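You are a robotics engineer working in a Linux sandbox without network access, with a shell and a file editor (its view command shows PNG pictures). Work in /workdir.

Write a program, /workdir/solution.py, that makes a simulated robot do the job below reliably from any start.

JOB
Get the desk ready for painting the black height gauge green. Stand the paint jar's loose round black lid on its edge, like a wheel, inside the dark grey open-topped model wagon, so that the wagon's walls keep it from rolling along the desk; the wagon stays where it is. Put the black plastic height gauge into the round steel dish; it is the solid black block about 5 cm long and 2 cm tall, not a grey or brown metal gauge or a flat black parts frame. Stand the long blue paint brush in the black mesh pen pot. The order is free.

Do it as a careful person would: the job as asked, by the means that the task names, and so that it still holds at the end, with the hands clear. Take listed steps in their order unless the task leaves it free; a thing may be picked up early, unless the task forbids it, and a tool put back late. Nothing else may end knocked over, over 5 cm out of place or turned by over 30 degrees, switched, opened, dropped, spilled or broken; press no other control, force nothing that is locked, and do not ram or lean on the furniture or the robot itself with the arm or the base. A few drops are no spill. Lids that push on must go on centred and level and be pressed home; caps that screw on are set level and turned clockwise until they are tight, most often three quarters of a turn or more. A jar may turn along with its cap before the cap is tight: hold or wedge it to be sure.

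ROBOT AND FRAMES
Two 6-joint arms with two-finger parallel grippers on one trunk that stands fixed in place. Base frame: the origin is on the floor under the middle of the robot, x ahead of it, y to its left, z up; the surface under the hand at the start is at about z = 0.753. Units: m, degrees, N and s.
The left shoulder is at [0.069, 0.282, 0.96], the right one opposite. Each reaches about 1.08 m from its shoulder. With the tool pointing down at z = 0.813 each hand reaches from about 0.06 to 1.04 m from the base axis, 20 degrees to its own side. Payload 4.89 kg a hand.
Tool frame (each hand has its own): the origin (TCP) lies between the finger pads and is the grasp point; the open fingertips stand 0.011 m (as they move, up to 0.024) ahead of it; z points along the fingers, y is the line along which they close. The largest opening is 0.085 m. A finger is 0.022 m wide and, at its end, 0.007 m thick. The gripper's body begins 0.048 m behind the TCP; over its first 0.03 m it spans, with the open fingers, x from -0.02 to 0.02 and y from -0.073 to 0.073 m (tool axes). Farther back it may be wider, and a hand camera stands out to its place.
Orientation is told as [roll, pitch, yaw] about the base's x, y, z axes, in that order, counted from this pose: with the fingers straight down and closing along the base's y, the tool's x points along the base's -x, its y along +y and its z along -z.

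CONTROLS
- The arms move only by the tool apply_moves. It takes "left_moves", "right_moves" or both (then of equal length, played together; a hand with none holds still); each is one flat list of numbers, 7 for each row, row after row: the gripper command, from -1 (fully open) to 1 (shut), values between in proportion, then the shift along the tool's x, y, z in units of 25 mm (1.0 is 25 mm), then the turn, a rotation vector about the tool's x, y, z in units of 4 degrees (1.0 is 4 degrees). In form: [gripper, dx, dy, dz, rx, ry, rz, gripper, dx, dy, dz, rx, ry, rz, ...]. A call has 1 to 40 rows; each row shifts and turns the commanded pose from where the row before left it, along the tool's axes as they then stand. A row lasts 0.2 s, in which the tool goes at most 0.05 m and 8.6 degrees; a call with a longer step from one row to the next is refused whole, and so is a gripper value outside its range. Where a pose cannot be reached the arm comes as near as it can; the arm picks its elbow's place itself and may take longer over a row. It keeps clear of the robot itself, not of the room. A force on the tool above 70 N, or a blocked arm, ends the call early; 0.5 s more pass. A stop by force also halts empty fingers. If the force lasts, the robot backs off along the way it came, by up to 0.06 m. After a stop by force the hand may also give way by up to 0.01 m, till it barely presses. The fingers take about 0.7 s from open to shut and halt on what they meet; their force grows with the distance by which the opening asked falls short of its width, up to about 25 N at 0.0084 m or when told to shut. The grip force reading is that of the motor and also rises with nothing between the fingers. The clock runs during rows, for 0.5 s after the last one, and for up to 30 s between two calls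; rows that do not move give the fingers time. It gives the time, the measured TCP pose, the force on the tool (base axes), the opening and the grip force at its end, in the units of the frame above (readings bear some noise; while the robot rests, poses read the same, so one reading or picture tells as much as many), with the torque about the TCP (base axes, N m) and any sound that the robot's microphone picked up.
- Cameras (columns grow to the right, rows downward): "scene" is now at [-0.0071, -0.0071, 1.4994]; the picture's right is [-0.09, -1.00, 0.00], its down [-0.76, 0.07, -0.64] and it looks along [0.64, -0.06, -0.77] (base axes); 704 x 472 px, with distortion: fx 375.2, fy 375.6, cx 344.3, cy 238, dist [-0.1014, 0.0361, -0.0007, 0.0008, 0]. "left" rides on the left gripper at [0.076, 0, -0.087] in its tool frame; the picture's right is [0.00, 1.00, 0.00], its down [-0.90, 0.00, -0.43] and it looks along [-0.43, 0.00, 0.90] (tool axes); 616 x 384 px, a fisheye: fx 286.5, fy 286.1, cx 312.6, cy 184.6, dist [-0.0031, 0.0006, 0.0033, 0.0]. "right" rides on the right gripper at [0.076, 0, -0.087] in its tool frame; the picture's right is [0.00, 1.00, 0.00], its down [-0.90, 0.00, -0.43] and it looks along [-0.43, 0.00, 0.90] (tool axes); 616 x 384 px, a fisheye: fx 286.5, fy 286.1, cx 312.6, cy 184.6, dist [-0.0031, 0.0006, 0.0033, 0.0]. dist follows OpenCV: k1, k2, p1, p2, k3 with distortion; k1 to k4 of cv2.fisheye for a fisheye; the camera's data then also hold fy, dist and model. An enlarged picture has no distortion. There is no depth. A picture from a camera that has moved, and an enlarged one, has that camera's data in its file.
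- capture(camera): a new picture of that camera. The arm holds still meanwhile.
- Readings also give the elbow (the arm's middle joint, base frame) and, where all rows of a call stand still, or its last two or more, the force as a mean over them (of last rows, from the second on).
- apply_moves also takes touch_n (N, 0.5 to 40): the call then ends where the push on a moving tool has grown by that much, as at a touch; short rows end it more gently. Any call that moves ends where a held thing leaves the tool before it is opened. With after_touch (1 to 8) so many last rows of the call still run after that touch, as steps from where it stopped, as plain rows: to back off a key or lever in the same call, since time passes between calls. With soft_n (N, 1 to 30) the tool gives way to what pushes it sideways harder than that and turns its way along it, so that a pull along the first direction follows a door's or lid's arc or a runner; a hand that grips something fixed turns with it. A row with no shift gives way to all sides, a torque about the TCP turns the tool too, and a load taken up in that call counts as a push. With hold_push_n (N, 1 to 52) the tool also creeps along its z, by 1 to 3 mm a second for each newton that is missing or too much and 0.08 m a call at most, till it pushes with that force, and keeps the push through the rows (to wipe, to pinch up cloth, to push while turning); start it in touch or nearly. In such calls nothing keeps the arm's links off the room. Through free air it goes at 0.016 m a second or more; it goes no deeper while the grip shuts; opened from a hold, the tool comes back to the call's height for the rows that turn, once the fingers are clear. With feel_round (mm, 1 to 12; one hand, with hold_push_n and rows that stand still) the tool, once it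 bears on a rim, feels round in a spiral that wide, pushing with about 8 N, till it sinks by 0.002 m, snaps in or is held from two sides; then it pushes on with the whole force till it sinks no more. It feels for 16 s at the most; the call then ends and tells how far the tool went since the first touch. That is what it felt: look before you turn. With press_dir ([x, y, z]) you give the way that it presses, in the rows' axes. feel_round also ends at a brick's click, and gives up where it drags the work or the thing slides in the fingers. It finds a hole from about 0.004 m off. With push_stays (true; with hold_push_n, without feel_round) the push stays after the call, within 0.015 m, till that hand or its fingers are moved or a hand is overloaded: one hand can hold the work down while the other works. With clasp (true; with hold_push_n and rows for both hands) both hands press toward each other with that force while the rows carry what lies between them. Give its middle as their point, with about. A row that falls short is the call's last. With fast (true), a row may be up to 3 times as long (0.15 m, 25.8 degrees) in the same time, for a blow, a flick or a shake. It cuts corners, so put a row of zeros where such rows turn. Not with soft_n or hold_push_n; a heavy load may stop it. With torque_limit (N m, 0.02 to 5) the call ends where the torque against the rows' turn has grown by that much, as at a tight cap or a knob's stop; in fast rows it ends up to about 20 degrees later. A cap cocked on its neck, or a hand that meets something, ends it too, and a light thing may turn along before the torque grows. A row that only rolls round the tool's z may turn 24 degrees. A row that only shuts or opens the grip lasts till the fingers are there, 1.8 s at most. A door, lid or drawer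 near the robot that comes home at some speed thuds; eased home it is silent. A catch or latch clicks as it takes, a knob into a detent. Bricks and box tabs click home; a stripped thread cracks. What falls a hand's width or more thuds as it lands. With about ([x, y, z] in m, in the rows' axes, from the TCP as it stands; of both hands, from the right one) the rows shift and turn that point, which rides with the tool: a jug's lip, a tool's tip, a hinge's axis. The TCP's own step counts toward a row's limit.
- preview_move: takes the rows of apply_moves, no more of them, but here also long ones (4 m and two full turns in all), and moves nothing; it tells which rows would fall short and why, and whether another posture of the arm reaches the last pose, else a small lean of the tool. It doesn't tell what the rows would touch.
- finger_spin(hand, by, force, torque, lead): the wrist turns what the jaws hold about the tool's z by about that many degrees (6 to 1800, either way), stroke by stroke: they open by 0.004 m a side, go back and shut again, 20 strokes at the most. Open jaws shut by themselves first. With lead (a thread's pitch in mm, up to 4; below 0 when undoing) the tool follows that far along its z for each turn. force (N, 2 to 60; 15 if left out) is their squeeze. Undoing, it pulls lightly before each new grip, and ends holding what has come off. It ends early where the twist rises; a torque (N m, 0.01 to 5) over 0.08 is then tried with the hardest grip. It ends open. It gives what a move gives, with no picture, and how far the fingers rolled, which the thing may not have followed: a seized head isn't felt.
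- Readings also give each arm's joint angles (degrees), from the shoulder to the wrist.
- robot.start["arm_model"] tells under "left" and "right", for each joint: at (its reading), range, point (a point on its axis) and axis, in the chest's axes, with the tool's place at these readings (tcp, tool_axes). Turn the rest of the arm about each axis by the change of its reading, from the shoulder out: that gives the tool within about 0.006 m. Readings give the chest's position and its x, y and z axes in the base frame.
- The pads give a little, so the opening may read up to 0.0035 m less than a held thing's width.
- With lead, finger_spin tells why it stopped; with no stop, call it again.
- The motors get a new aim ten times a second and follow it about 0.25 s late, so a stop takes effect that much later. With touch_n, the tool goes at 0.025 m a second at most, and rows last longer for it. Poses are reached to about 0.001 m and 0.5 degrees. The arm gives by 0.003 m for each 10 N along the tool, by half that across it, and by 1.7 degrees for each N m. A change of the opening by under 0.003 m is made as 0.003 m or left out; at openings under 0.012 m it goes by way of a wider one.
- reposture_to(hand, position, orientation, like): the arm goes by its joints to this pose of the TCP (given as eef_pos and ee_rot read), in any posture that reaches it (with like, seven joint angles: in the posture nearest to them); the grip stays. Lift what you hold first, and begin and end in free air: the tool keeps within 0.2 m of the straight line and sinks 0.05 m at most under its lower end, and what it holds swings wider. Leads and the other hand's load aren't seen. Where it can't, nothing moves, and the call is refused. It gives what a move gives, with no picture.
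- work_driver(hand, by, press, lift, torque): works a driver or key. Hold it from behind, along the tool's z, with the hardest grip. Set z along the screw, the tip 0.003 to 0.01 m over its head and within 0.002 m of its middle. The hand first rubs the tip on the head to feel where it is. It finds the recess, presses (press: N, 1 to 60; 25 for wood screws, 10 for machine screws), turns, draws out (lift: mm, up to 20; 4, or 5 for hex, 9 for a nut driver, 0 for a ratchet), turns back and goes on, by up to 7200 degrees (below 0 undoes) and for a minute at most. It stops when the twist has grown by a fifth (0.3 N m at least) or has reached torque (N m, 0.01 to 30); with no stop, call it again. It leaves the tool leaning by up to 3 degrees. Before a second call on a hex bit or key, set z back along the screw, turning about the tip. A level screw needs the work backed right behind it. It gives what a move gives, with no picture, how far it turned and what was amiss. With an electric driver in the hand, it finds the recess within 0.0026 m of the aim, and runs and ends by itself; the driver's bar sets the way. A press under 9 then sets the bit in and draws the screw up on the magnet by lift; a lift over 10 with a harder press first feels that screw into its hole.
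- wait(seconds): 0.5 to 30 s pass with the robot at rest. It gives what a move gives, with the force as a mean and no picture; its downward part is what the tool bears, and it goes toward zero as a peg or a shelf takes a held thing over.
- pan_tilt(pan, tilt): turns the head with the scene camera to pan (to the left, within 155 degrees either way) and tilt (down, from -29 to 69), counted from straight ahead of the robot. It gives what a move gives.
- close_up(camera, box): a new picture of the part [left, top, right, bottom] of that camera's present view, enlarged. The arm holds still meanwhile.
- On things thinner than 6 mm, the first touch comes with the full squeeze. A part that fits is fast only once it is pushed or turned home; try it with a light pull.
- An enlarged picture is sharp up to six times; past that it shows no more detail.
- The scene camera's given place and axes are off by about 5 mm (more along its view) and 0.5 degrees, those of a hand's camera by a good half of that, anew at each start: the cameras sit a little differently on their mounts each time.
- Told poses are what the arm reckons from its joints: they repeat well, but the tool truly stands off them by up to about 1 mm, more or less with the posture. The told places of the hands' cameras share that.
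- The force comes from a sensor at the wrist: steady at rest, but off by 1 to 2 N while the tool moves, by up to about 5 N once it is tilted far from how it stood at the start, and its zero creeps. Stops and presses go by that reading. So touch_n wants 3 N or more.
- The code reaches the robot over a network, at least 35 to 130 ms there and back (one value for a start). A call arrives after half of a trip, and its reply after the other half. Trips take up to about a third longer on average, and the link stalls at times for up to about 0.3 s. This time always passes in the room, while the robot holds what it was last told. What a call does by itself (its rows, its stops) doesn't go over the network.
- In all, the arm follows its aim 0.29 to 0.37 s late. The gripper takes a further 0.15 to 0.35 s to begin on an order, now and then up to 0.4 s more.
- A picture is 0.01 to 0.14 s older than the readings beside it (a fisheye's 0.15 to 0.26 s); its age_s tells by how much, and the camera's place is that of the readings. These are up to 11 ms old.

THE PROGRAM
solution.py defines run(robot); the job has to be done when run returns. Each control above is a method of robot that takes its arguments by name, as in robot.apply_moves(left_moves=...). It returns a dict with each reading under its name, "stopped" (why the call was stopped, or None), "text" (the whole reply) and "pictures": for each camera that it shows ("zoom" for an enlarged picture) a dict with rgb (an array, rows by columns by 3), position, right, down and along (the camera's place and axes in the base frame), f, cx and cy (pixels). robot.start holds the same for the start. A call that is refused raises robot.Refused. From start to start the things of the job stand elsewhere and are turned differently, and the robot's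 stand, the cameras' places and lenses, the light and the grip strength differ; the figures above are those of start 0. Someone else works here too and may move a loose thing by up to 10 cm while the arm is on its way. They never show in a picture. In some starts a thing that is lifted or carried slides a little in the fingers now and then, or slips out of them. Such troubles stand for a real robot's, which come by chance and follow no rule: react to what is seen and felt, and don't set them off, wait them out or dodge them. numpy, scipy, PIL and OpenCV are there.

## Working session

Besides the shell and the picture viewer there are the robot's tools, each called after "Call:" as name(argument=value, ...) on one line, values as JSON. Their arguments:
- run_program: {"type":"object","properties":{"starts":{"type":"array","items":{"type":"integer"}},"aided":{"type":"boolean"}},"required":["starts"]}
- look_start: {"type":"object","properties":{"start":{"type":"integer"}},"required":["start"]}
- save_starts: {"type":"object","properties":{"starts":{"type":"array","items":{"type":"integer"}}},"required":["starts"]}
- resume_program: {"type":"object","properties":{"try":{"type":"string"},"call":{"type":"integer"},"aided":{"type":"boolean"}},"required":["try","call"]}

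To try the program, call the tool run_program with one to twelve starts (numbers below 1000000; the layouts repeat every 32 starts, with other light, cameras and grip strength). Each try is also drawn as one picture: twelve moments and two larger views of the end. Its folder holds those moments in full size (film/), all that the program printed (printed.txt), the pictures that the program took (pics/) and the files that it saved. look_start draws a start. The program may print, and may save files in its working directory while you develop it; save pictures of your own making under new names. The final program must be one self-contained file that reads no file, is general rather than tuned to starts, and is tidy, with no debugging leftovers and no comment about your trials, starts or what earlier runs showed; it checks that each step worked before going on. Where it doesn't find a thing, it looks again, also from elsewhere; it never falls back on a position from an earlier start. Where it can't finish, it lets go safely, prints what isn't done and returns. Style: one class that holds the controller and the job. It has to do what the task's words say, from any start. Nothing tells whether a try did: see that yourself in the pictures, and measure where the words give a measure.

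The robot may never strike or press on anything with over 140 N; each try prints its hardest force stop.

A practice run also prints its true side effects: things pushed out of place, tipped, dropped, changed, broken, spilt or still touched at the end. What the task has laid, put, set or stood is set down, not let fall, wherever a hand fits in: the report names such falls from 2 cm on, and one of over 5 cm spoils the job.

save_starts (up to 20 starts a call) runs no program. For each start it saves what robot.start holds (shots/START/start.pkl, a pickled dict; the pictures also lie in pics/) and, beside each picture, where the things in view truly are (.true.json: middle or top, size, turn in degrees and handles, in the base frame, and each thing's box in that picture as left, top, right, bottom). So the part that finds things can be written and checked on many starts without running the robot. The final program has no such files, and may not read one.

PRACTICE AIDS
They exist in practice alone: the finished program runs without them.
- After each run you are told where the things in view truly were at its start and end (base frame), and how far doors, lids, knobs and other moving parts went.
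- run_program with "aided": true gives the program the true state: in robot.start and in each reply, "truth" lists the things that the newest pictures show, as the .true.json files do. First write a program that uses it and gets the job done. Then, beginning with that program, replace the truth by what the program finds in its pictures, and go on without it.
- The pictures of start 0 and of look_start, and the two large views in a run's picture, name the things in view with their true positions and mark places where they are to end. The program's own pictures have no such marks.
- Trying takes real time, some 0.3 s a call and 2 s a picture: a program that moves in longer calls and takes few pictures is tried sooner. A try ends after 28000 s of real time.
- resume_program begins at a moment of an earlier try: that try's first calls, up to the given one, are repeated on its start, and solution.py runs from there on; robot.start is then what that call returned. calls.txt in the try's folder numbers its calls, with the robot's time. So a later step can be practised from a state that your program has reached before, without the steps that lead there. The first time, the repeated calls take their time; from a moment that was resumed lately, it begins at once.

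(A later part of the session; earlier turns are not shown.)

```bash
cd /workdir && cat src/c_calib.py src/d_find.py
```

```text
    @staticmethod
    def overhead(view, centre, reach, z, scale):
        """A view as seen from straight above on the plane z: the picture, what of it is valid,
        and the place of its first pixel. Its columns run along x and its rows along y."""
        size = np.ceil(2 * np.broadcast_to(reach, 2) / scale).astype(int)
        origin = at(np.asarray(centre)[:2] - (size - 1) * scale / 2, z)
        plane = np.column_stack([[scale, 0, 0], [0, scale, 0], origin - view["position"]])
        lens = np.array([[view["f"], 0, view["centre"][0]], [0, view["f"], view["centre"][1]], [0, 0, 1]])
        mapping, flags = lens @ view["axes"].T @ plane, cv2.INTER_LINEAR | cv2.WARP_INVERSE_MAP
        shrink = view["f"] * scale / np.linalg.norm(at(centre, z) - view["position"])
        rgb = cv2.GaussianBlur(view["rgb"].astype(np.float32), (0, 0), max(0.4 * shrink, 0.5))
        picture = cv2.warpPerspective(rgb, mapping, tuple(size), flags=flags, borderMode=cv2.BORDER_REPLICATE)
        valid = cv2.warpPerspective(np.ones(rgb.shape[:2], np.float32), mapping, tuple(size), flags=flags) > 0.99
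        return picture, valid, origin

    def matches(self, first, second, spot):
        """Pixels at which two views show the same bits of the mat round a spot."""
        scale, half, search = 0.0005, 20, 44
        grains = []
        for view in (first, second):
            picture, valid, origin = self.overhead(view, spot, 0.11, MAT, scale)
            grey = np.log(picture.mean(2) + 10)
            grain = cv2.GaussianBlur(grey, (0, 0), 1.2) - cv2.GaussianBlur(grey, (0, 0), 5)
            grains.append((np.clip(grain, -0.06, 0.06), valid))
        (grain, valid), (other, other_valid) = grains
        pairs, wide = [], half + search
        for row, column in itertools.product(range(wide, len(grain) - wide, 26), repeat=2):
            patch = np.s_[row - half:row + half + 1, column - half:column + half + 1]
            if not (valid[patch].all() and other_valid[patch].all()):
                continue
            around = other[row - wide:row + wide + 1, column - wide:column + wide + 1]
            score = cv2.matchTemplate(around, grain[patch], cv2.TM_CCOEFF_NORMED)
            _, best, _, (x, y) = cv2.minMaxLoc(score)
            if best > 0.6 and 0 < x < 2 * search and 0 < y < 2 * search:
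                fine = [(c - a) / (2 * (2 * b - a - c) + 1e-9) for a, b, c in (score[y, x - 1:x + 2], score[y - 1:y + 2, x])]
                pairs.append([[column, row, 0], [column + x - search + fine[0], row + y - search + fine[1], 0]])
        points = origin + scale * np.array(pairs).reshape(-1, 2, 3)
        return project(first, points[:, 0]), project(second, points[:, 1])

    def solve_mounts(self, shots, spot):
        """Sets the errors of the cameras' mounts so that all their pictures of the mat agree."""
        cameras = list(self.mount_error)
        spread = np.array([[0.003] * 3 + [0.005] * 3] * 2 + [[0.005] * 3 + [0.009] * 3])
        told = [self.placed(picture, np.zeros(6)) for _, picture in shots]
        pairs = [(a, b, *self.matches(told[a], told[b], spot)) for a, b in itertools.combinations(range(len(told)), 2)]
        pairs = [pair for pair in pairs if len(pair[2]) >= 8]

        def gaps(errors):
            errors = errors.reshape(3, 6) * spread
            views = [self.placed(picture, errors[cameras.index(camera)]) for camera, picture in shots]
            return np.vstack([cast(views[a], here, MAT) - cast(views[b], there, MAT) for a, b, here, there in pairs])

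        errors = np.zeros(18)
        for tolerance in (0.008, 0.003, 0.001):
            weights = 60 / np.hypot(1, np.linalg.norm(gaps(errors), axis=1, keepdims=True) / tolerance)
            errors = optimize.least_squares(lambda trial: np.append(gaps(trial)[:, :2] * weights, trial / 3), errors).x
        self.mount_error = dict(zip(cameras, errors.reshape(3, 6) * spread))

    def calibrate(self):
        """Shows the barest part of the mat to all three cameras, to learn how they sit on their mounts."""
        view, step = self.tile(WORK_MIDDLE, 0.28), 0.005
        grid = lattice(WORK_MIDDLE, 0.3, step, MAT)
        bare = (self.sample(view, "warm", grid) < 0.12) & (self.sample(view, "solid", grid) < 0.5)
        room = step * ndimage.distance_transform_edt(np.pad(bare.reshape(int(np.sqrt(len(grid))), -1), 1))[1:-1, 1:-1].ravel()
        spot = grid[np.argmax(np.minimum(room, 0.07) - 0.1 * np.abs(grid - WORK_MIDDLE).sum(1))]
        shots = [("scene", self.picture("scene", circle(spot, 0.12)))]
        for hand in HANDS:
            for yaw, height in ((-1.2, 0.12), (0.0, 0.2), (1.2, 0.12)):
                self.travel(hand, *[(spot + (height + more) * UP, tool_axes(yaw)) for more in (0, 0.05)])
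                shots.append((hand, self.picture(hand, circle(spot, 0.09))))
            self.park(hand)
        self.solve_mounts(shots, spot)

    # ---------------------------------------------------------------- finding things

    def hidden(self, view):
        """Which pixels of a view the robot itself covers."""
        balls = np.vstack([self.whole_arm(hand, loaded=False) for hand in HANDS])
        offsets, radii = balls[:, :3] - view["position"], balls[:, 3] + 0.002
        height, width = view["rgb"].shape[:2]
        pixels = np.stack(np.meshgrid(np.arange(2, width, 4), np.arange(2, height, 4)), -1)
        rays = np.dstack([(pixels - view["centre"]) / view["f"], np.ones(pixels.shape[:2])]) @ view["axes"].T
        rays /= np.linalg.norm(rays, axis=2, keepdims=True)
        tangent = (offsets ** 2).sum(1) - radii ** 2
        outside = tangent > 0.02 ** 2
        covered = (rays @ offsets[outside].T > np.sqrt(tangent[outside])).any(2).astype(np.uint8)
        return cv2.resize(cv2.dilate(covered, np.ones((3, 3))), (width, height), interpolation=cv2.INTER_NEAREST) > 0

    def features(self, view, spot):
        """Maps of how black, blue, green, warm and light each pixel is, for things near a spot."""
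        pixel = (spot - view["position"]) @ view["axes"][:, 2] / view["f"]

        def disc(diameter):
            return cv2.getStructuringElement(cv2.MORPH_ELLIPSE, (2 * int(diameter / pixel / 2) + 1,) * 2)

        rgb = cv2.GaussianBlur(view["rgb"].astype(np.float32), (0, 0), max(0.0003 / pixel, 0.6))
        red, green, blue = rgb.transpose(2, 0, 1)
        light = np.log(rgb.mean(2) + 15)
        coarse = ndimage.median_filter(cv2.resize(red, None, fx=pixel / 0.004, fy=pixel / 0.004, interpolation=cv2.INTER_AREA), 5)
        ground = np.minimum(ndimage.grey_closing(coarse, 27), ndimage.percentile_filter(coarse, 75, 35, mode="mirror"))
        shade = red / (cv2.resize(ground, red.shape[::-1]) + 1)
        warm = (red - blue) / (red + blue + 10)
        greenness = ramp((green - np.maximum(red, blue)) / (green + 15), 0.12, 0.27)
        neutral = ramp(warm, 0.3, 0.18) * (1 - greenness)
        black = ramp(shade, 0.75, 0.48) * neutral
        sharp = ramp(cv2.morphologyEx(light, cv2.MORPH_BLACKHAT, disc(0.005)), 0.2, 0.45)
        solid = cv2.morphologyEx(np.maximum(ramp(shade, 0.6, 0.38), sharp) * neutral, cv2.MORPH_CLOSE, disc(0.009))
        slim = ramp(cv2.morphologyEx(-warm, cv2.MORPH_TOPHAT, disc(0.016)), 0.08, 0.25) * ramp(warm, 0.03, -0.12)
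        maps = {"black": black, "solid": solid, "blue": slim * (1 - greenness), "green": greenness, "warm": warm, "light": light}
        hidden = self.hidden(view)
        return {name: np.pad(np.where(hidden, np.nan, values), 1, constant_values=np.nan) for name, values in maps.items()}

    @staticmethod
    def sample(view, feature, points):
        """A feature at points in space; not a number where they are out of sight."""
        values = view["maps"][feature]
        pixels = (project(view, points) + 1.5).astype(np.int32)
        return values[np.clip(pixels[..., 1], 0, len(values) - 1), np.clip(pixels[..., 0], 0, values.shape[1] - 1)]

    @staticmethod
    def average(values):
        """The mean over the last axis, marked down where less than two thirds are in sight."""
        return np.nansum(values, -1) / np.maximum(np.isfinite(values).sum(-1), values.shape[-1] * 2 / 3)

    @staticmethod
    def spread(places, points, shifted=True):
        """Points given in a thing's own axes, for each of its places (x, y, yaw)."""
        x, y, yaw = places.T[:, :, None].astype(np.float32) * np.array([shifted, shifted, 1])[:, None, None]
        along, across, up = np.asarray(points, np.float32).T
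        return np.stack([x + np.cos(yaw) * along - np.sin(yaw) * across,
                         y + np.sin(yaw) * along + np.cos(yaw) * across, up + 0 * x], -1)

    @staticmethod
    def outline(length, width=None):
        """Points round a rectangle, or round a circle of that diameter, and their outward normals."""
        if width is None:
            normals = circle(np.zeros(3), 1.0, 32)
            return normals * length / 2, normals
        sides = [[(t * length, s * width / 2, 0), (0, s, 0)] for s in (-1, 1) for t in np.linspace(-0.43, 0.43, 10)]
        ends = [[(s * length / 2, t * width, 0), (s, 0, 0)] for s in (-1, 1) for t in np.linspace(-0.33, 0.33, 5)]
        return np.array(sides + ends).transpose(1, 0, 2)

    def block_score(self, view, feature, places, outline, foot, top, blur):
        """How well an upright block with that outline is filled with a feature and stands free of it."""
        edge, normals = self.spread(places, outline[0]), self.spread(places, outline[1], False)
        edge[..., 2] = np.where(((view["position"] - edge) * normals).sum(-1) > 0, foot, top)
        core = self.sample(view, feature, self.spread(places, outline[0][::2] * 0.45 + (foot + top) / 2 * UP))
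        inside, outside, farther = (self.sample(view, feature, edge + normals * d) for d in (-blur, blur, 0.008))
        return self.average(0.6 * (inside - outside) - 0.8 * farther) + 0.4 * self.average(core)

    def lid_score(self, view, places, blur):
        return self.block_score(view, "black", places, self.outline(2 * LID_RADIUS), DESK + LID_THICKNESS, DESK + LID_THICKNESS, blur)

    def gauge_score(self, view, places, blur):
        """The gauge is black, unlike the metal ones, and a block by itself, unlike the heaps of parts."""
        outline = self.outline(GAUGE_LENGTH, GAUGE_WIDTH)
        block = self.block_score(view, "solid", places, outline, MAT + 0.002, MAT + 0.017, max(blur, 0.003))
        black = self.sample(view, "black", self.spread(places, lattice((0, 0), (0.015, 0.006), 0.003, MAT + 0.01)))
        around = self.sample(view, "solid", self.spread(places, circle((MAT + 0.006) * UP, 0.042, 40) * [1, 0.8, 1]))
        return 0.7 * block + 0.3 * self.average(black) - 0.8 * self.average(around)

    def jar_score(self, view, places, blur):
        return self.block_score(view, "green", places, self.outline(0.024), JAR_TOP - 0.015, JAR_TOP, max(blur, 0.003))

    def wagon_score(self, view, places, blur):
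        body = self.outline(WAGON_LENGTH + 0.002, WAGON_WIDTH + 0.002)
        score = self.block_score(view, "solid", places, body, DESK + 0.008, WAGON_TOP, max(blur, 0.004))
        edge, normals = self.outline(WAGON_LENGTH - 0.002, WAGON_WIDTH - 0.002)
        walls, inside = (self.sample(view, "light", self.spread(places, edge + normals * d + WAGON_TOP * UP))
                         for d in (0.0007, -max(blur, 0.0007)))
        return 0.6 * score + 0.4 * self.average(np.clip((walls - inside) / 0.6, -1, 1))

    def ring(self, view, feature, places, radius, z):
        return self.sample(view, feature, self.spread(places, circle(z * UP, radius, 40)))

    def pot_score(self, view, places, blur):
        rim, outside, inside = (self.ring(view, "black", places, POT_RADIUS + d, POT_TOP) for d in (0, 0.003 + blur, -0.003 - blur))
        floor, beside = (self.ring(view, "black", places, share * POT_RADIUS, POT_FLOOR) for share in (0.6, 1.3))
        return 0.7 * self.average(rim - (outside + inside) / 2) + 0.5 * self.average(floor - beside)

    def dish_score(self, view, places, blur):
        def line(radius, z):
            lights = [self.ring(view, "light", places, radius + d * max(blur, 0.001), z) for d in (-1, 0, 1)]
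            return self.average(np.minimum(np.ptp(lights, axis=0) / 0.25, 1))
        outside, inside = (self.ring(view, "warm", places, DISH_RADIUS + d * (blur + 0.001), DISH_TOP) for d in (1, -1))
        steel = self.average(np.clip((outside - inside) / 0.08, -1, 1))
        return 0.6 * steel + 0.3 * line(DISH_RADIUS, DISH_TOP) + 0.3 * line(DISH_FLOOR_RADIUS, DISH_FLOOR) - 0.3 * line(0.045, DISH_FLOOR)

    def brush_score(self, view, places, blur):
        """The handle is a blue line of a known length that thickens toward the bristles."""
        def blue(along, across):
            points = [(length - BRUSH_LENGTH / 2, side, DESK + BRUSH_RADIUS) for length in along for side in across]
            return self.average(self.sample(view, "blue", self.spread(places, points)))
        handle = np.linspace(0.005, BRUSH_HANDLE - 0.005, 16)
        thin, thick, near = handle[:6], handle[-6:], (-0.001, 0, 0.001)
        line = blue(handle, [0]) - blue(handle, (-0.009, 0.009))
        taper = blue(thick, (-0.003, 0.003)) - blue(thin, (-0.0035, 0.0035))
        ends = sum(blue(end - way * blur * np.array([1, 3]), near) - blue(end + way * blur * np.array([1, 3]), near)
                   for end, way in ((0, -1), (BRUSH_HANDLE, 1)))
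        return 0.55 * line + 0.2 * taper + 0.125 * ends

    def search(self, view, name, centre, reach, keep=5):
        """The best places (score, x, y, yaw) of a thing within reach of a centre, the best first."""
        feature, z, period, length = KINDS[name][:4]
        score, step = getattr(self, name + "_score"), 0.004
        grid = lattice(centre, reach, step, z)
        grid = grid[self.sample(view, feature, grid) > 0.4 if feature else ~(self.sample(view, "warm", grid) > 0.25)]
        yaws = np.arange(0, period, 2.5 * step / length) if period else np.zeros(1)
        places = np.column_stack([np.repeat(grid[:, :2], len(yaws), 0), np.tile(yaws, len(grid))])
        scores = np.concatenate([[]] + [score(view, places[i:i + 5000], step) for i in range(0, len(places), 5000)])
        offsets = np.array(list(itertools.product(range(-2, 3), range(-2, 3), range(-2, 3) if period else [0])))
        found = []
        while len(found) < keep and len(scores):
            place = places[scores.argmax()]
            rest = np.linalg.norm(places[:, :2] - place[:2], axis=1) > 0.015
            places, scores = places[rest], scores[rest]
            for fine in (0.002, 0.002, 0.001, 0.001, 0.0004):
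                trials = place + offsets * fine * [1, 1, 1.5 / length]
                values = score(view, trials, 1.6 * fine)
                place = trials[values >= values.max() - 0.005].mean(0)
            found.append((float(score(view, place[None], 0.002)[0]), *place))
        return sorted(found, reverse=True)
```

```bash
cd /workdir && cat src/e_look.py src/f_job.py
```

```text
    def note(self, name, place):
        """Remembers a thing's place, and upright cylinders that cover it."""
        kind = KINDS[name]
        middle, half = at(place, kind.top), heading(place[2]) * (kind.length - kind.width) / 2
        self.places[name], self.covers[name] = np.array(place), beads(middle - half, middle + half, kind.width / 2)

    def forget(self, name):
        self.covers.pop(name, None)

    def spot(self, view, name, centre, reach):
        """The best match (score, x, y, yaw) of a thing in a view that is no part of another, or None."""
        others = self.posts(ignore=(name, "dish", "brush"))
        for match in self.search(view, name, centre, reach):
            if match[0] >= KINDS[name].least and (np.linalg.norm(others[:, :2] - match[1:3], axis=1) > others[:, 3]).all():
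                return match
        return None

    def measure(self, camera, name, reaches=(0.025, 0.12)):
        """Looks for a thing round its last place and notes where it is; tells whether it was seen."""
        centre = at(self.places[name], KINDS[name].z)
        for reach in reaches:
            view = self.view(camera, circle(centre, KINDS[name].length / 2 + reach + 0.015))
            match = self.spot(view, name, centre, reach)
            if match:
                self.note(name, match[1:])
                if apart(match[1:3], centre) < 0.025:
                    return True
                return self.measure(camera, name, reaches[:1])
        return False

    def tile(self, centre, reach):
        """The head's view of a part of the desk, taken anew once an arm has moved."""
        key = (*centre, reach)
        if key not in self.tiles:
            self.tiles[key] = self.view("scene", lattice(centre, reach, reach, DESK))
        return self.tiles[key]

    def scan(self, name):
        """Searches the desk with the head, part by part from a thing's last place outward."""
        reach, step = (0.17, 0.25) if name == "gauge" else (0.3, 0.36)
        centres = lattice(WORK_MIDDLE + [step / 2 if name == "gauge" else 0, 0, 0], WORK_REACH - 0.05, step, DESK)
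        best = None
        for centre in sorted(centres, key=lambda centre: apart(centre, self.places.get(name, WORK_MIDDLE + [0.1, -0.1, 0]))):
            low = np.maximum(centre[:2] - reach, WORK_MIDDLE[:2] - WORK_REACH)
            high = np.minimum(centre[:2] + reach, WORK_MIDDLE[:2] + WORK_REACH)
            match = self.spot(self.tile(centre, reach), name, (low + high) / 2, (high - low) / 2)
            best = max(best or (0,), match or (0,))
            if best[0] > 0.85:
                break
        if best[0]:
            self.note(name, best[1:])
        return bool(best[0]) and self.measure("scene", name, (0.025,))

    def sweep(self, name):
        """Searches the desk with the hand cameras, for a thing that the head does not see."""
        for centre in sorted(lattice(WORK_MIDDLE, WORK_REACH - 0.15, 0.15 * np.sqrt(2), DESK),
                             key=lambda centre: apart(centre, self.places.get(name, WORK_MIDDLE))):
            hand = "left" if centre[1] > 0 else "right"
            self.park(OTHER[hand])
            self.travel(hand, (centre + [0.06, 0, 0.26], FINGERS_DOWN))
            match = self.spot(self.view(hand, circle(centre, 0.24)), name, centre, 0.17)
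            if match:
                self.note(name, match[1:])
                if self.measure(hand, name, (0.025,)):
                    return True
        return False

    def survey(self, names, needed):
        """Finds these things anew; the needed ones are also sought from elsewhere."""
        self.stand_back()
        for name in names:
            self.forget(name)
        missing = [name for name in names if not self.scan(name)]
        for name in missing:
            self.forget(name)
            if name in needed and not self.sweep(name):
                raise RuntimeError(f"the {name} is not to be seen")
        self.front = min([self.front] + [self.places[name][0] for name in self.covers])

    def stand_back(self):
        for hand in sorted(HANDS, key=lambda hand: -self.pose(hand)[0][2]):
            self.park(hand)
        self.aim_head(WORK_MIDDLE - [0.09, 0, 0])

    # ---------------------------------------------------------------- picking and setting down

    def choose(self, hand, poses, ignore=(), margin=0.01):
        """The first of these poses that the arm reaches with a margin to spare, or else the roomiest."""
        posts = self.posts(ignore)
        gaps = np.array([self.gap(*self.hand_balls(pose, self.opening[hand], self.load[hand]), posts) for pose in poses])
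        for index in np.argsort(-np.minimum(gaps, margin), kind="stable"):
            if gaps[index] > 0.003 and self.route(hand, [shifted(poses[index], 0.08 * UP), poses[index]], 0.045):
                return poses[index]
        raise RuntimeError(f"the {hand} hand has no room to work")

    def yaws(self, hand, yaw, step):
        """All yaws that differ from the given one by whole steps, the nearest to the hand's own first."""
        own = yaw_and_lean(self.pose(hand)[1])[0]
        return sorted(yaw + np.arange(0, 2 * np.pi - 1e-6, step), key=lambda yaw: abs(wrap(yaw - own)) + abs(wrap(yaw)) / 2)

    def line_up(self, hand, name, poses, height):
        """Brings a hand over the best of a thing's poses, and returns that pose. The hand first
        stands a little to one side to measure the thing, and follows it if it has been moved."""
        goal = self.choose(hand, poses(), (name,))
        for _ in range(5):
            looks = [shifted(goal, (height + more) * UP - back * goal[1][:, 0])
                     for more in (0.01, 0.04, 0.08) for back in (0.035, 0.0)]
            self.travel(hand, *looks)
            if not self.measure(hand, name):
                raise RuntimeError(f"the {name} is no longer where it was")
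            last, goal = goal, self.choose(hand, poses(), (name,))
            if alike(last, goal, 0.015, 0.3):
                self.travel(hand, shifted(goal, height * UP))
                return goal
        raise RuntimeError(f"the {name} does not stay in one place")

    def check_grip(self, hand, name, widths):
        if not widths[0] < self.state[hand + "_opening"] < widths[1]:
            raise RuntimeError(f"the {name} is not properly in the {hand} hand")

    def pick(self, hand, name, poses, opening, widths, load):
        """Grips a thing from above and lifts it a little; load gives its balls for the grasp's pose."""
        self.grip(hand, opening)
        grasp = self.line_up(hand, name, poses, KINDS[name].top - DESK + 0.012)
        if self.feel(hand, grasp, 0.003, step=0.002) > 0.003:
            raise RuntimeError(f"the fingers met something on the way down to the {name}")
        self.move(hand, shifted(self.pose(hand), (grasp[0] - self.pose(hand)[0]) * [1, 1, 0]))
        self.grip(hand, 0.0)
        self.check_grip(hand, name, widths)
        balls = self.covers.pop(name)
        balls[:, 2] = KINDS[name].top - balls[:, 3].clip(0, (KINDS[name].top - DESK) / 2)
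        self.hold(hand, balls, DESK if name != "gauge" else MAT)
        self.move(hand, shifted(self.pose(hand), 0.015 * UP), step=0.005)
        self.check_grip(hand, name, widths)

    def hold(self, hand, balls, floor):
        """Notes the balls that cover what a hand has gripped, and the TCP's height over its foot."""
        place, axes = self.pose(hand)
        self.load[hand] = np.column_stack([(balls[:, :3] - place) @ axes, balls[:, 3]])
        self.resting[hand] = place[2] - floor

    def set_down(self, hand, goal, early):
        """Lowers the load until it stands, which may be up to early above the pose."""
        self.move(hand, shifted(goal, (early + 0.003) * UP), step=0.005, touch_n=6.0)
        if self.feel(hand, shifted(goal, -0.008 * UP), 0.011) > 0.008 + early:
            raise RuntimeError(f"the {hand} hand's load met something too early")

    def release(self, hand, spare):
        """Opens the fingers by that much and draws them straight back."""
        self.grip(hand, self.state[hand + "_opening"] + spare)
        self.load[hand] = None
        self.back_off(hand, 0.05)

    def back_off(self, hand, distance):
        place, axes = self.pose(hand)
        self.move(hand, (place - distance * axes[:, 2], axes), step=0.008)

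    def put_aside(self, hand):
        """Sets what a hand holds down on a free part of the desk."""
        place = self.pose(hand)[0]
        spots = lattice((self.front + 0.12, 0.15 * SIDE[hand]), (0.06, 0.3), 0.03, DESK + self.resting[hand])
        poses = [(spot, tool_axes(yaw)) for spot in sorted(spots, key=lambda spot: apart(spot, place))
                 for yaw in self.yaws(hand, np.pi / 2, np.pi)]
        posts = self.posts()
        posts[:, 3] += np.where(posts[:, 2] >= POT_TOP, 0.07, 0.02)
        poses.sort(key=lambda pose: -min(self.gap(*self.hand_balls(pose, 0.03, self.load[hand]), posts), 0.003))
        goal = self.choose(hand, poses[:12])
        self.travel(hand, shifted(goal, 0.03 * UP))
        self.set_down(hand, goal, 0.02)
        self.release(hand, 0.014)

    def recover(self):
        """Frees both hands after a mishap, setting down whatever they still hold."""
        self.state = self.robot.wait(seconds=1.0)
        for hand in sorted(HANDS, key=lambda hand: self.load[hand] is not None):
            if self.load[hand] is not None and self.state[hand + "_opening"] > 0.002:
                self.move(hand, shifted(self.pose(hand), 0.03 * UP))
                self.put_aside(hand)
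            elif self.pose(hand)[0][2] < 1.0:
                self.release(hand, 0.01 if self.opening[hand] == 0 else 0.0)
            self.load[hand] = None
            self.park(hand)

    # ---------------------------------------------------------------- the lid

    def meeting(self, giver):
        """The poses, in a V, in which one hand holds the lid by its rim and the other by its faces."""
        taker, posts = OTHER[giver], self.posts()
        options = []
        for z, azimuth in itertools.product((0.075, 0.09, 0.12, 0.16), (0.0, -0.4, 0.4)):
            side = heading(azimuth + SIDE[giver] * np.pi / 2)
            giving, taking = -(side + UP) / np.sqrt(2), (side - UP) / np.sqrt(2)
            for spot in lattice((self.front + 0.12, 0.0), (0.04, 0.2), 0.04, DESK + z):
                give = (spot - giving * (fingertip(2 * LID_RADIUS) - 0.0045),
                        np.column_stack([taking, np.cross(giving, taking), giving]))
                take = (spot - taking * (fingertip(LID_THICKNESS) + 0.002),
                        np.column_stack([-heading(azimuth), np.cross(taking, -heading(azimuth)), taking]))
                gap = min(self.gap(*self.hand_balls(pose, 0.05), posts) for pose in (give, take))
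                below = (np.linalg.norm(posts[:, :2] - spot[:2], axis=1) - posts[:, 3]).min()
                cost = 4 * z + 0.1 * abs(azimuth) + 0.3 * apart(spot, self.places["wagon"]) - 2 * min(below, 0.05)
                if gap > 0.004:
                    options.append((cost - 10 * min(gap, 0.012), give, take))
        for _, give, take in sorted(options, key=lambda option: option[0]):
            if self.clear_route(giver, give) and self.clear_route(taker, shifted(take, 0.12 * UP - 0.08 * take[1][:, 2])):
                return give, take
        raise RuntimeError("there is no room to pass the lid from hand to hand")

    def pass_lid(self, giver):
        """Passes the lid to the other hand, which then holds it on edge."""
        taker = OTHER[giver]
        give, take = self.meeting(giver)
        self.grip(taker, 0.03)
        self.travel(giver, give)
        self.travel(taker, shifted(take, -0.05 * take[1][:, 2]))
        self.check_grip(giver, "lid", (0.027, 0.036))
        self.move(taker, shifted(take, -0.022 * take[1][:, 2]), step=0.008)
        if self.feel(taker, take, 0.002, step=0.002) > 0.003:
            raise RuntimeError("the fingers met the lid's rim")
        self.grip(taker, 0.0)
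        self.check_grip(taker, "lid", (0.006, 0.016))
        self.resting[taker] = fingertip(LID_THICKNESS) + 0.002 + LID_RADIUS
        self.load[taker] = np.array([[0, 0, self.resting[taker] - LID_RADIUS, LID_RADIUS]])
        self.release(giver, 0.018)
        self.check_grip(taker, "lid", (0.006, 0.016))
        self.park(giver)

    def stow_lid(self):
        giver = "right" if self.places["lid"][1] < self.places["wagon"][1] else "left"
        taker = OTHER[giver]

        def grasps():
            place = at(self.places["lid"], DESK + 0.001 + fingertip(2 * LID_RADIUS))
            return [(place, tool_axes(-SIDE[giver] * yaw)) for yaw in np.radians([60, 90, 30, 0, 120, -30, -60])]

        def seats():
            place = at(self.places["wagon"], WAGON_FLOOR + self.resting[taker])
            return [(place, tool_axes(yaw)) for yaw in self.yaws(taker, self.places["wagon"][2], np.pi)]

        self.pick(giver, "lid", grasps, 0.052, (0.027, 0.036), None)
        self.pass_lid(giver)
        seat = self.line_up(taker, "wagon", seats, WAGON_TOP - WAGON_FLOOR + 0.012)
        self.check_grip(taker, "lid", (0.006, 0.016))
        self.set_down(taker, seat, 0.009)
        self.release(taker, 0.014)
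        self.note_stowed(taker, "lid")

    # ---------------------------------------------------------------- the gauge

    def stow_gauge(self):
        hand = "right" if self.places["gauge"][1] + self.places["dish"][1] < 0.2 else "left"

        def grasps():
            place = at(self.places["gauge"], MAT + 0.003 + fingertip(0.016))
            return [(place, tool_axes(yaw)) for yaw in self.yaws(hand, self.places["gauge"][2], np.pi)]

        def seats():
            middle = at(self.places["dish"], DISH_FLOOR + self.resting[hand])
            return [(middle + 0.03 * heading(bearing), tool_axes(yaw)) for bearing in bearings
                    for yaw in self.yaws(hand, bearing + np.pi / 2, np.pi)]

        bearings = self.bare_bearings()
        self.pick(hand, "gauge", grasps, 0.038, (0.006, 0.026), None)
        seat = self.line_up(hand, "dish", seats, DISH_TOP - DISH_FLOOR + 0.012)
        self.check_grip(hand, "gauge", (0.006, 0.026))
        self.set_down(hand, seat, 0.012)
        self.release(hand, 0.012)
        self.note_stowed(hand, "gauge")

    def bare_bearings(self):
        """The bearings from the dish's middle, those first where no small parts lie on its floor."""
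        middle = at(self.places["dish"], DISH_FLOOR)
        view = self.view("scene", circle(middle, DISH_RADIUS))
        bearings = np.arange(24) * np.pi / 12
        places = np.array([[*(middle + 0.03 * heading(bearing))[:2], bearing] for bearing in bearings])
        parts = self.sample(view, "solid", self.spread(places, lattice((-0.008, 0), (0.018, 0.022), 0.001, DISH_FLOOR)))
        return bearings[np.argsort(self.average(parts))][:4]

    # ---------------------------------------------------------------- the brush

    def held_brush(self, hand):
        """The handle's end and the way to the bristles, in the tool's frame."""
        first, last = self.load[hand][[0, -1], :3]
        way = (last - first) / np.linalg.norm(last - first)
        return first - BRUSH_RADIUS * way, way

    def measure_held_brush(self, hand):
        """Sees with the head how the brush sits between the fingers, as it may have slid or swung."""
        place, axes = self.pose(hand)
        end, way = self.held_brush(hand)
        view = self.view("scene", circle(place + axes @ (end + way * BRUSH_LENGTH / 2), 0.03)[::6, None] .repeat(2, 1).reshape(-1, 3)
                         + np.tile([0.14 * UP, -0.14 * UP], (8, 1)))
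        plane = axes @ np.array([[1, 0, 0], [0, 0, -1], [0, 1, 0]])
        match = self.search(reframed(view, place - plane[:, 2] * (DESK + BRUSH_RADIUS), plane), "brush", (0, 0), 0.09, keep=3)
        if not match or match[0][0] < 0.5:
            raise RuntimeError("the brush is not to be seen in the hand")
        _, x, z, angle = match[0]
        half = (BRUSH_LENGTH / 2 - BRUSH_RADIUS) * np.array([np.cos(angle), 0, np.sin(angle)])
        self.load[hand] = beads(np.array([x, 0, z]) - half, np.array([x, 0, z]) + half, BRUSH_RADIUS)

    def stow_brush(self):
        hand = "left" if self.places["brush"][1] + self.places["pot"][1] > -0.2 else "right"

        def grasps():
            *_, yaw = place = self.places["brush"]
            end = at(place, DESK + 0.001 + fingertip(2 * BRUSH_RADIUS)) - heading(yaw) * BRUSH_LENGTH / 2
            return [(end + length * heading(yaw), tool_axes(yaw + flip)) for flip in (np.pi, 0.0)
                    for length in (0.135, 0.125, 0.145, 0.155, 0.175, 0.185, 0.105, 0.085, 0.065, 0.045)]

        def seat(azimuth, lean=0.24):
            end, way = self.held_brush(hand)
            tilt = np.pi / 2 - lean + np.arctan2(way[2], way[0])
            axes = tool_axes(azimuth + np.pi, tilt * np.cross(heading(azimuth), UP))
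            return at(self.places["pot"], POT_FLOOR) - 0.003 * heading(azimuth) - axes @ end, axes

        self.pick(hand, "brush", grasps, 0.03, (0.002, 0.014), None)
        end, way = self.held_brush(hand)
        if way[0] < 0 or end[0] > -0.12:
            self.put_aside(hand)
            raise RuntimeError("the brush lay too near to the pot to be gripped well")
        height = (POT_TOP - POT_FLOOR + 0.02) * UP
        sight = np.arctan2(self.places["pot"][1], self.places["pot"][0])
        for azimuth in sight - SIDE[hand] * np.radians([90, 65, 115, 45, -90, -115, -65]):
            goal = seat(azimuth)
            fits = self.gap(*self.hand_balls(goal, 0.03), self.posts()) > 0.005
            if fits and self.clear_route(hand, shifted(goal, height), about=end) and self.route(hand, [shifted(goal, height), goal], 0.045):
                break
        else:
            raise RuntimeError("the arm cannot bring the brush over the pot")
        for _ in range(5):
            self.travel(hand, shifted(goal, height), about=self.held_brush(hand)[0])
            self.check_grip(hand, "brush", (0.002, 0.014))
            self.measure_held_brush(hand)
            if not self.measure("scene", "pot"):
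                raise RuntimeError("the pot is no longer where it was")
            last, goal = goal, seat(azimuth)
            if alike(last, goal, 0.012, 0.1):
                break
        self.move(hand, shifted(goal, height))
        self.set_down(hand, goal, 0.012)
        self.release(hand, 0.025)
        self.note_stowed(hand, "brush")

    # ---------------------------------------------------------------- the whole job

    def note_stowed(self, hand, name):
        if name == "lid":
            self.covers["lid"] = np.array([[*at(self.places["wagon"], WAGON_FLOOR + 2 * LID_RADIUS), LID_RADIUS]])
        if name == "brush":
            place, axes = self.pose(hand)
            self.covers["brush"] = beads(at(self.places["pot"], 0.95), at(self.places["pot"] + 0.1 * axes[:, 2], 0.95), 0.02)

    def run(self):
        self.survey(["wagon", "pot"], ())
        self.calibrate()
        steps = {"lid": ("wagon", self.stow_lid), "gauge": ("dish", self.stow_gauge), "brush": ("pot", self.stow_brush)}
        done = set()
        for name, (home, step) in steps.items():
            for _ in range(4):
                try:
                    self.survey([thing for thing in KINDS if thing not in done], (name, home))
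                    step()
                    done.add(name)
                    break
                except RuntimeError as trouble:
                    print(f"Trying again: {trouble}.")
                    self.recover()
        self.stand_back()


def run(robot):
    DeskJob(robot).run()
```

```bash
cd /workdir && cat dev/hook.py dev/lib.py dev/show.py dev/t_find.py; ls runs shots
```

```text
# ---- development hook
import pickle, time, traceback
NAMES={'lid':'green paint lid','gauge':'black height gauge','wagon':'open wagon floor','pot':'pen pot','dish':'dish','jar':'green paint jar','brush':'art brush'}
LOG=open('log.txt','w')
def print(*a): LOG.write(' '.join(str(x) for x in a)+'\n'); LOG.flush()
def run(robot):
    T={}; data=[]; calls=[0]; t0=time.process_time()
    def upd(r):
        for t in r.get('truth',[]):
            n=t['name']; c=t.get('centre',t.get('top'))
            if n in T and n in NAMES.values():
                o=T[n].get('centre',T[n].get('top'))
                if np.linalg.norm(np.subtract(c,o))>0.004 and not any(l is not None for l in j.load.values()): print('   ~ truth',n,o,'->',c,t.get('yaw'),t.get('tilt'))
            T[n]=t
    class Rb:
        def __getattr__(s,n):
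            f=getattr(robot,n)
            if n in('start','Refused'): return f
            def g(**k):
                calls[0]+=1; r=f(**k); upd(r)
                if r.get('stopped') and 'as much as was asked' not in r['stopped']: print('   ! stopped',calls[0],r['stopped'][:200])
                return r
            return g
    j=DeskJob(Rb()); upd(robot.start)
    def wrapm(name,after):
        f=getattr(j,name)
        def g(*a,**k):
            r=f(*a,**k); after(r,*a,**k); return r
        setattr(j,name,g)
    def log(*a): print('[%d %.0fs]'%(calls[0],j.state['time_s']),*a)
    last={}
    def a_pic(r,cam,pts):
        last.update(cam=cam)
        data.append(dict(call=calls[0],cam=cam,pic={**r,'rgb':cv2.imencode('.jpg',r['rgb'],[1,97,cv2.IMWRITE_JPEG_SAMPLING_FACTOR,cv2.IMWRITE_JPEG_SAMPLING_FACTOR_444])[1]},pts=np.array(pts),state={k:v for k,v in j.state.items() if k not in('pictures','text')},err=dict(j.mount_error),
                         truth=dict(T),places=dict(j.places),covers=dict(j.covers),load=dict(j.load),stack=[f.name for f in traceback.extract_stack() if f.name not in('g','a_pic','run')][-5:]))
    wrapm('picture',a_pic)
    def a_spot(r,view,name,centre,reach):
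        if np.max(reach)>0.125 and last['cam']=='scene': return
        e=''
        if r and NAMES[name] in T:
            t=T[NAMES[name]]; c=t.get('centre',t.get('top')); e='err %+.1f %+.1f %+.0f'%((r[1]-c[0])*1e3,(r[2]-c[1])*1e3,np.degrees(wrap(r[3]-np.radians(t['yaw']),KINDS[name].period)) if KINDS[name].period else 0)
        log('see',last['cam'],name,'%.2f (%.3f %.3f %.0f)'%(*r[:3],np.degrees(r[3])) if r else None,e)
    wrapm('spot',a_spot)
    wrapm('grip',lambda r,h,o: o==0 and log('shut',h,r))
    wrapm('feel',lambda r,h,g,*a,**k: log('feel',h,'short %.1f'%(r*1e3),np.round(j.pose(h)[0],3)))
    wrapm('release',lambda r,h,s: log('released',h))
    wrapm('solve_mounts',lambda r,shots,spot: log('cal',np.round(spot,2),{k:np.round(v*1e3,1).tolist() for k,v in j.mount_error.items()}))
    wrapm('measure_held_brush',lambda r,h: log('held',*[np.round(v,3) for v in j.held_brush(h)]))
    def a_stow(r,h,name):
        home={'lid':'wagon','gauge':'dish','brush':'pot'}[name]
        j.picture(h,circle(at(j.places[home],0.78),0.08))
    wrapm('note_stowed',a_stow)
    try:
        j.run()
        for home,r,z in (('wagon',.07,.78),('dish',.09,.77),('pot',.16,.86)): j.picture('scene',circle(at(j.places[home],z),r))
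    except Exception: print(traceback.format_exc())
    log('end cpu %.0f'%(time.process_time()-t0))
    pickle.dump(data,open('views.pkl','wb'))
import glob,pickle,os,sys,time,re
import numpy as np, cv2
np.set_printoptions(precision=4,suppress=True,linewidth=200)
src=''.join(open(f).read() for f in sorted(glob.glob('/workdir/src/*.py')))
exec(compile(src,'sol','exec'),globals())
class FR:
    def __init__(s,n): s.start=pickle.load(open(f'/workdir/shots/{n%32}/start.pkl','rb'))
def sets(only=None):
    for d in sorted(glob.glob('/workdir/runs/00[45]_start*'),key=lambda d:int(d.split('start')[1])):
        n=int(d.split('start')[1])
        if only and n not in only: continue
        T,data=pickle.load(open(d+'/data.pkl','rb'))
        j=DeskJob(FR(n))
        if os.path.exists(d+'/cal.pkl'): j.mount_error=pickle.load(open(d+'/cal.pkl','rb'))
        yield n,d,j,T,data
def C(T,n): return np.array(T[n].get('centre',T[n].get('top')))
def mont(ims,cols,out):
    h=max(i.shape[0] for i in ims); w=max(i.shape[1] for i in ims)
    ims=[np.clip(i,0,255).astype(np.uint8) for i in ims]
    ims=[np.dstack([i]*3) if i.ndim==2 else i for i in ims]
    ims=[np.pad(i,((0,h-i.shape[0]+2),(0,w-i.shape[1]+2),(0,0))) for i in ims]
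    while len(ims)%cols: ims.append(np.zeros_like(ims[0]))
    cv2.imwrite('/workdir/view/'+out,np.vstack([np.hstack(ims[k:k+cols]) for k in range(0,len(ims),cols)])[...,::-1])
NAMES={'lid':'green paint lid','gauge':'black height gauge','wagon':'open wagon floor','pot':'pen pot','dish':'dish','jar':'green paint jar','brush':'art brush'}
def mkview(j,cam,p,pose,opening,spot):
    v=j.placed(p,j.mount_error[cam])
    if cam=='scene': j.whole_arm=lambda h,loaded: np.array([[0,0,-5,.01]])
    else: j.whole_arm=lambda h,loaded: np.vstack(j.hand_balls(pose,opening))
    v['maps']=j.features(v,spot); return v
def load(d):
    data=pickle.load(open(d+'/views.pkl','rb'))
    for e in data: e['pic']['rgb']=cv2.imdecode(e['pic']['rgb'],1)
    return data
def job(e,n=0):
    j=DeskJob(FR(n)); j.state=e['state']; j.mount_error=e['err']; j.places=dict(e['places']); j.covers=dict(e['covers']); j.load=dict(e['load']); return j
def eview(e):
    j=job(e); v=j.placed(e['pic'],e['err'][e['cam']]); v['maps']=j.features(v,e['pts'].mean(0)); return j,v
def runs(pat):
    return sorted(glob.glob('/workdir/runs/'+pat),key=lambda d:(d.split('/')[-1][:3],int(d.split('start')[1])))
def label(im,t,h=330):
    im=cv2.resize(im,(int(im.shape[1]*h/im.shape[0]),h),interpolation=cv2.INTER_AREA); cv2.putText(im,t,(3,14),0,.5,(255,255,0)); return im
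from lib import *
# show.py runpattern selector(calls list or function name in stack) cols [height]
ims=[]
for d in runs(sys.argv[1]):
    for e in load(d):
        sel=sys.argv[2].split(',')
        if str(e['call']) in sel or any(s in e['stack'] for s in sel) or ('end' in sel and e['stack'][-1:]!=['view'] and not set(e['stack'])&{'calibrate','a_stow'}):
            ims.append(label(e['pic']['rgb'],d.split('/')[-1][-8:]+' %d'%e['call'],int(sys.argv[4]) if len(sys.argv)>4 else 330))
mont(ims,int(sys.argv[3]),'a.png')
from lib import *
names=sys.argv[1].split(',')
for name in names:
  print('==',name)
  for n,d,j,T,data in sets():
    if NAMES[name] not in T: continue
    c=C(T,NAMES[name]); yaw=np.radians(T[NAMES[name]]['yaw']); out=f'{n:2d} '
    def fmt(f): return '%.2f(%+.1f,%+.1f,%+.0f)'%(f[0],(f[1]-c[0])*1e3,(f[2]-c[1])*1e3,np.degrees(wrap(f[3]-yaw,KINDS[name][2])) if KINDS[name][2] else 0)
    al=[]; t=time.time()
    for (tag,cam,p,pose,op),y in zip(data[:3],(0.36,0,-0.36)):
        v=mkview(j,cam,p,pose,op,np.array([0.6,y,DESK])); al+=j.search(v,name,(0.62,y),(0.34,0.3))
    al.sort(reverse=True); good=[f for f in al if apart(f[1:3],c)<0.02]; bad=[f for f in al if apart(f[1:3],c)>=0.02]
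    out+=(fmt(good[0]) if good else 'MISS')+' | bad '+('%.2f@%.2f,%.2f'%bad[0][:3] if bad else '-')+' %.1fs |'%(time.time()-t)
    for tag,cam,p,pose,op in data:
        if tag==NAMES[name]:
            v=mkview(j,cam,p,pose,op,c); f=j.search(v,name,c[:2]+[0.005,0.007],0.05,keep=2)
            out+=' '+cam[0]+(fmt(f[0]) if f else 'MISS')
    print(out)
runs:
002_start0
003_start0
004_start1
005_start0
005_start10
005_start12
005_start13
005_start14
005_start15
005_start17
005_start19
005_start2
005_start4
005_start5
005_start7
006_start0
007_start1
007_start10
007_start2
007_start3
007_start4
007_start5
007_start6
007_start7
007_start8
007_start9

shots:
0
1
10
11
12
13
14
15
16
17
18
19
2
3
4
5
6
7
8
9
```

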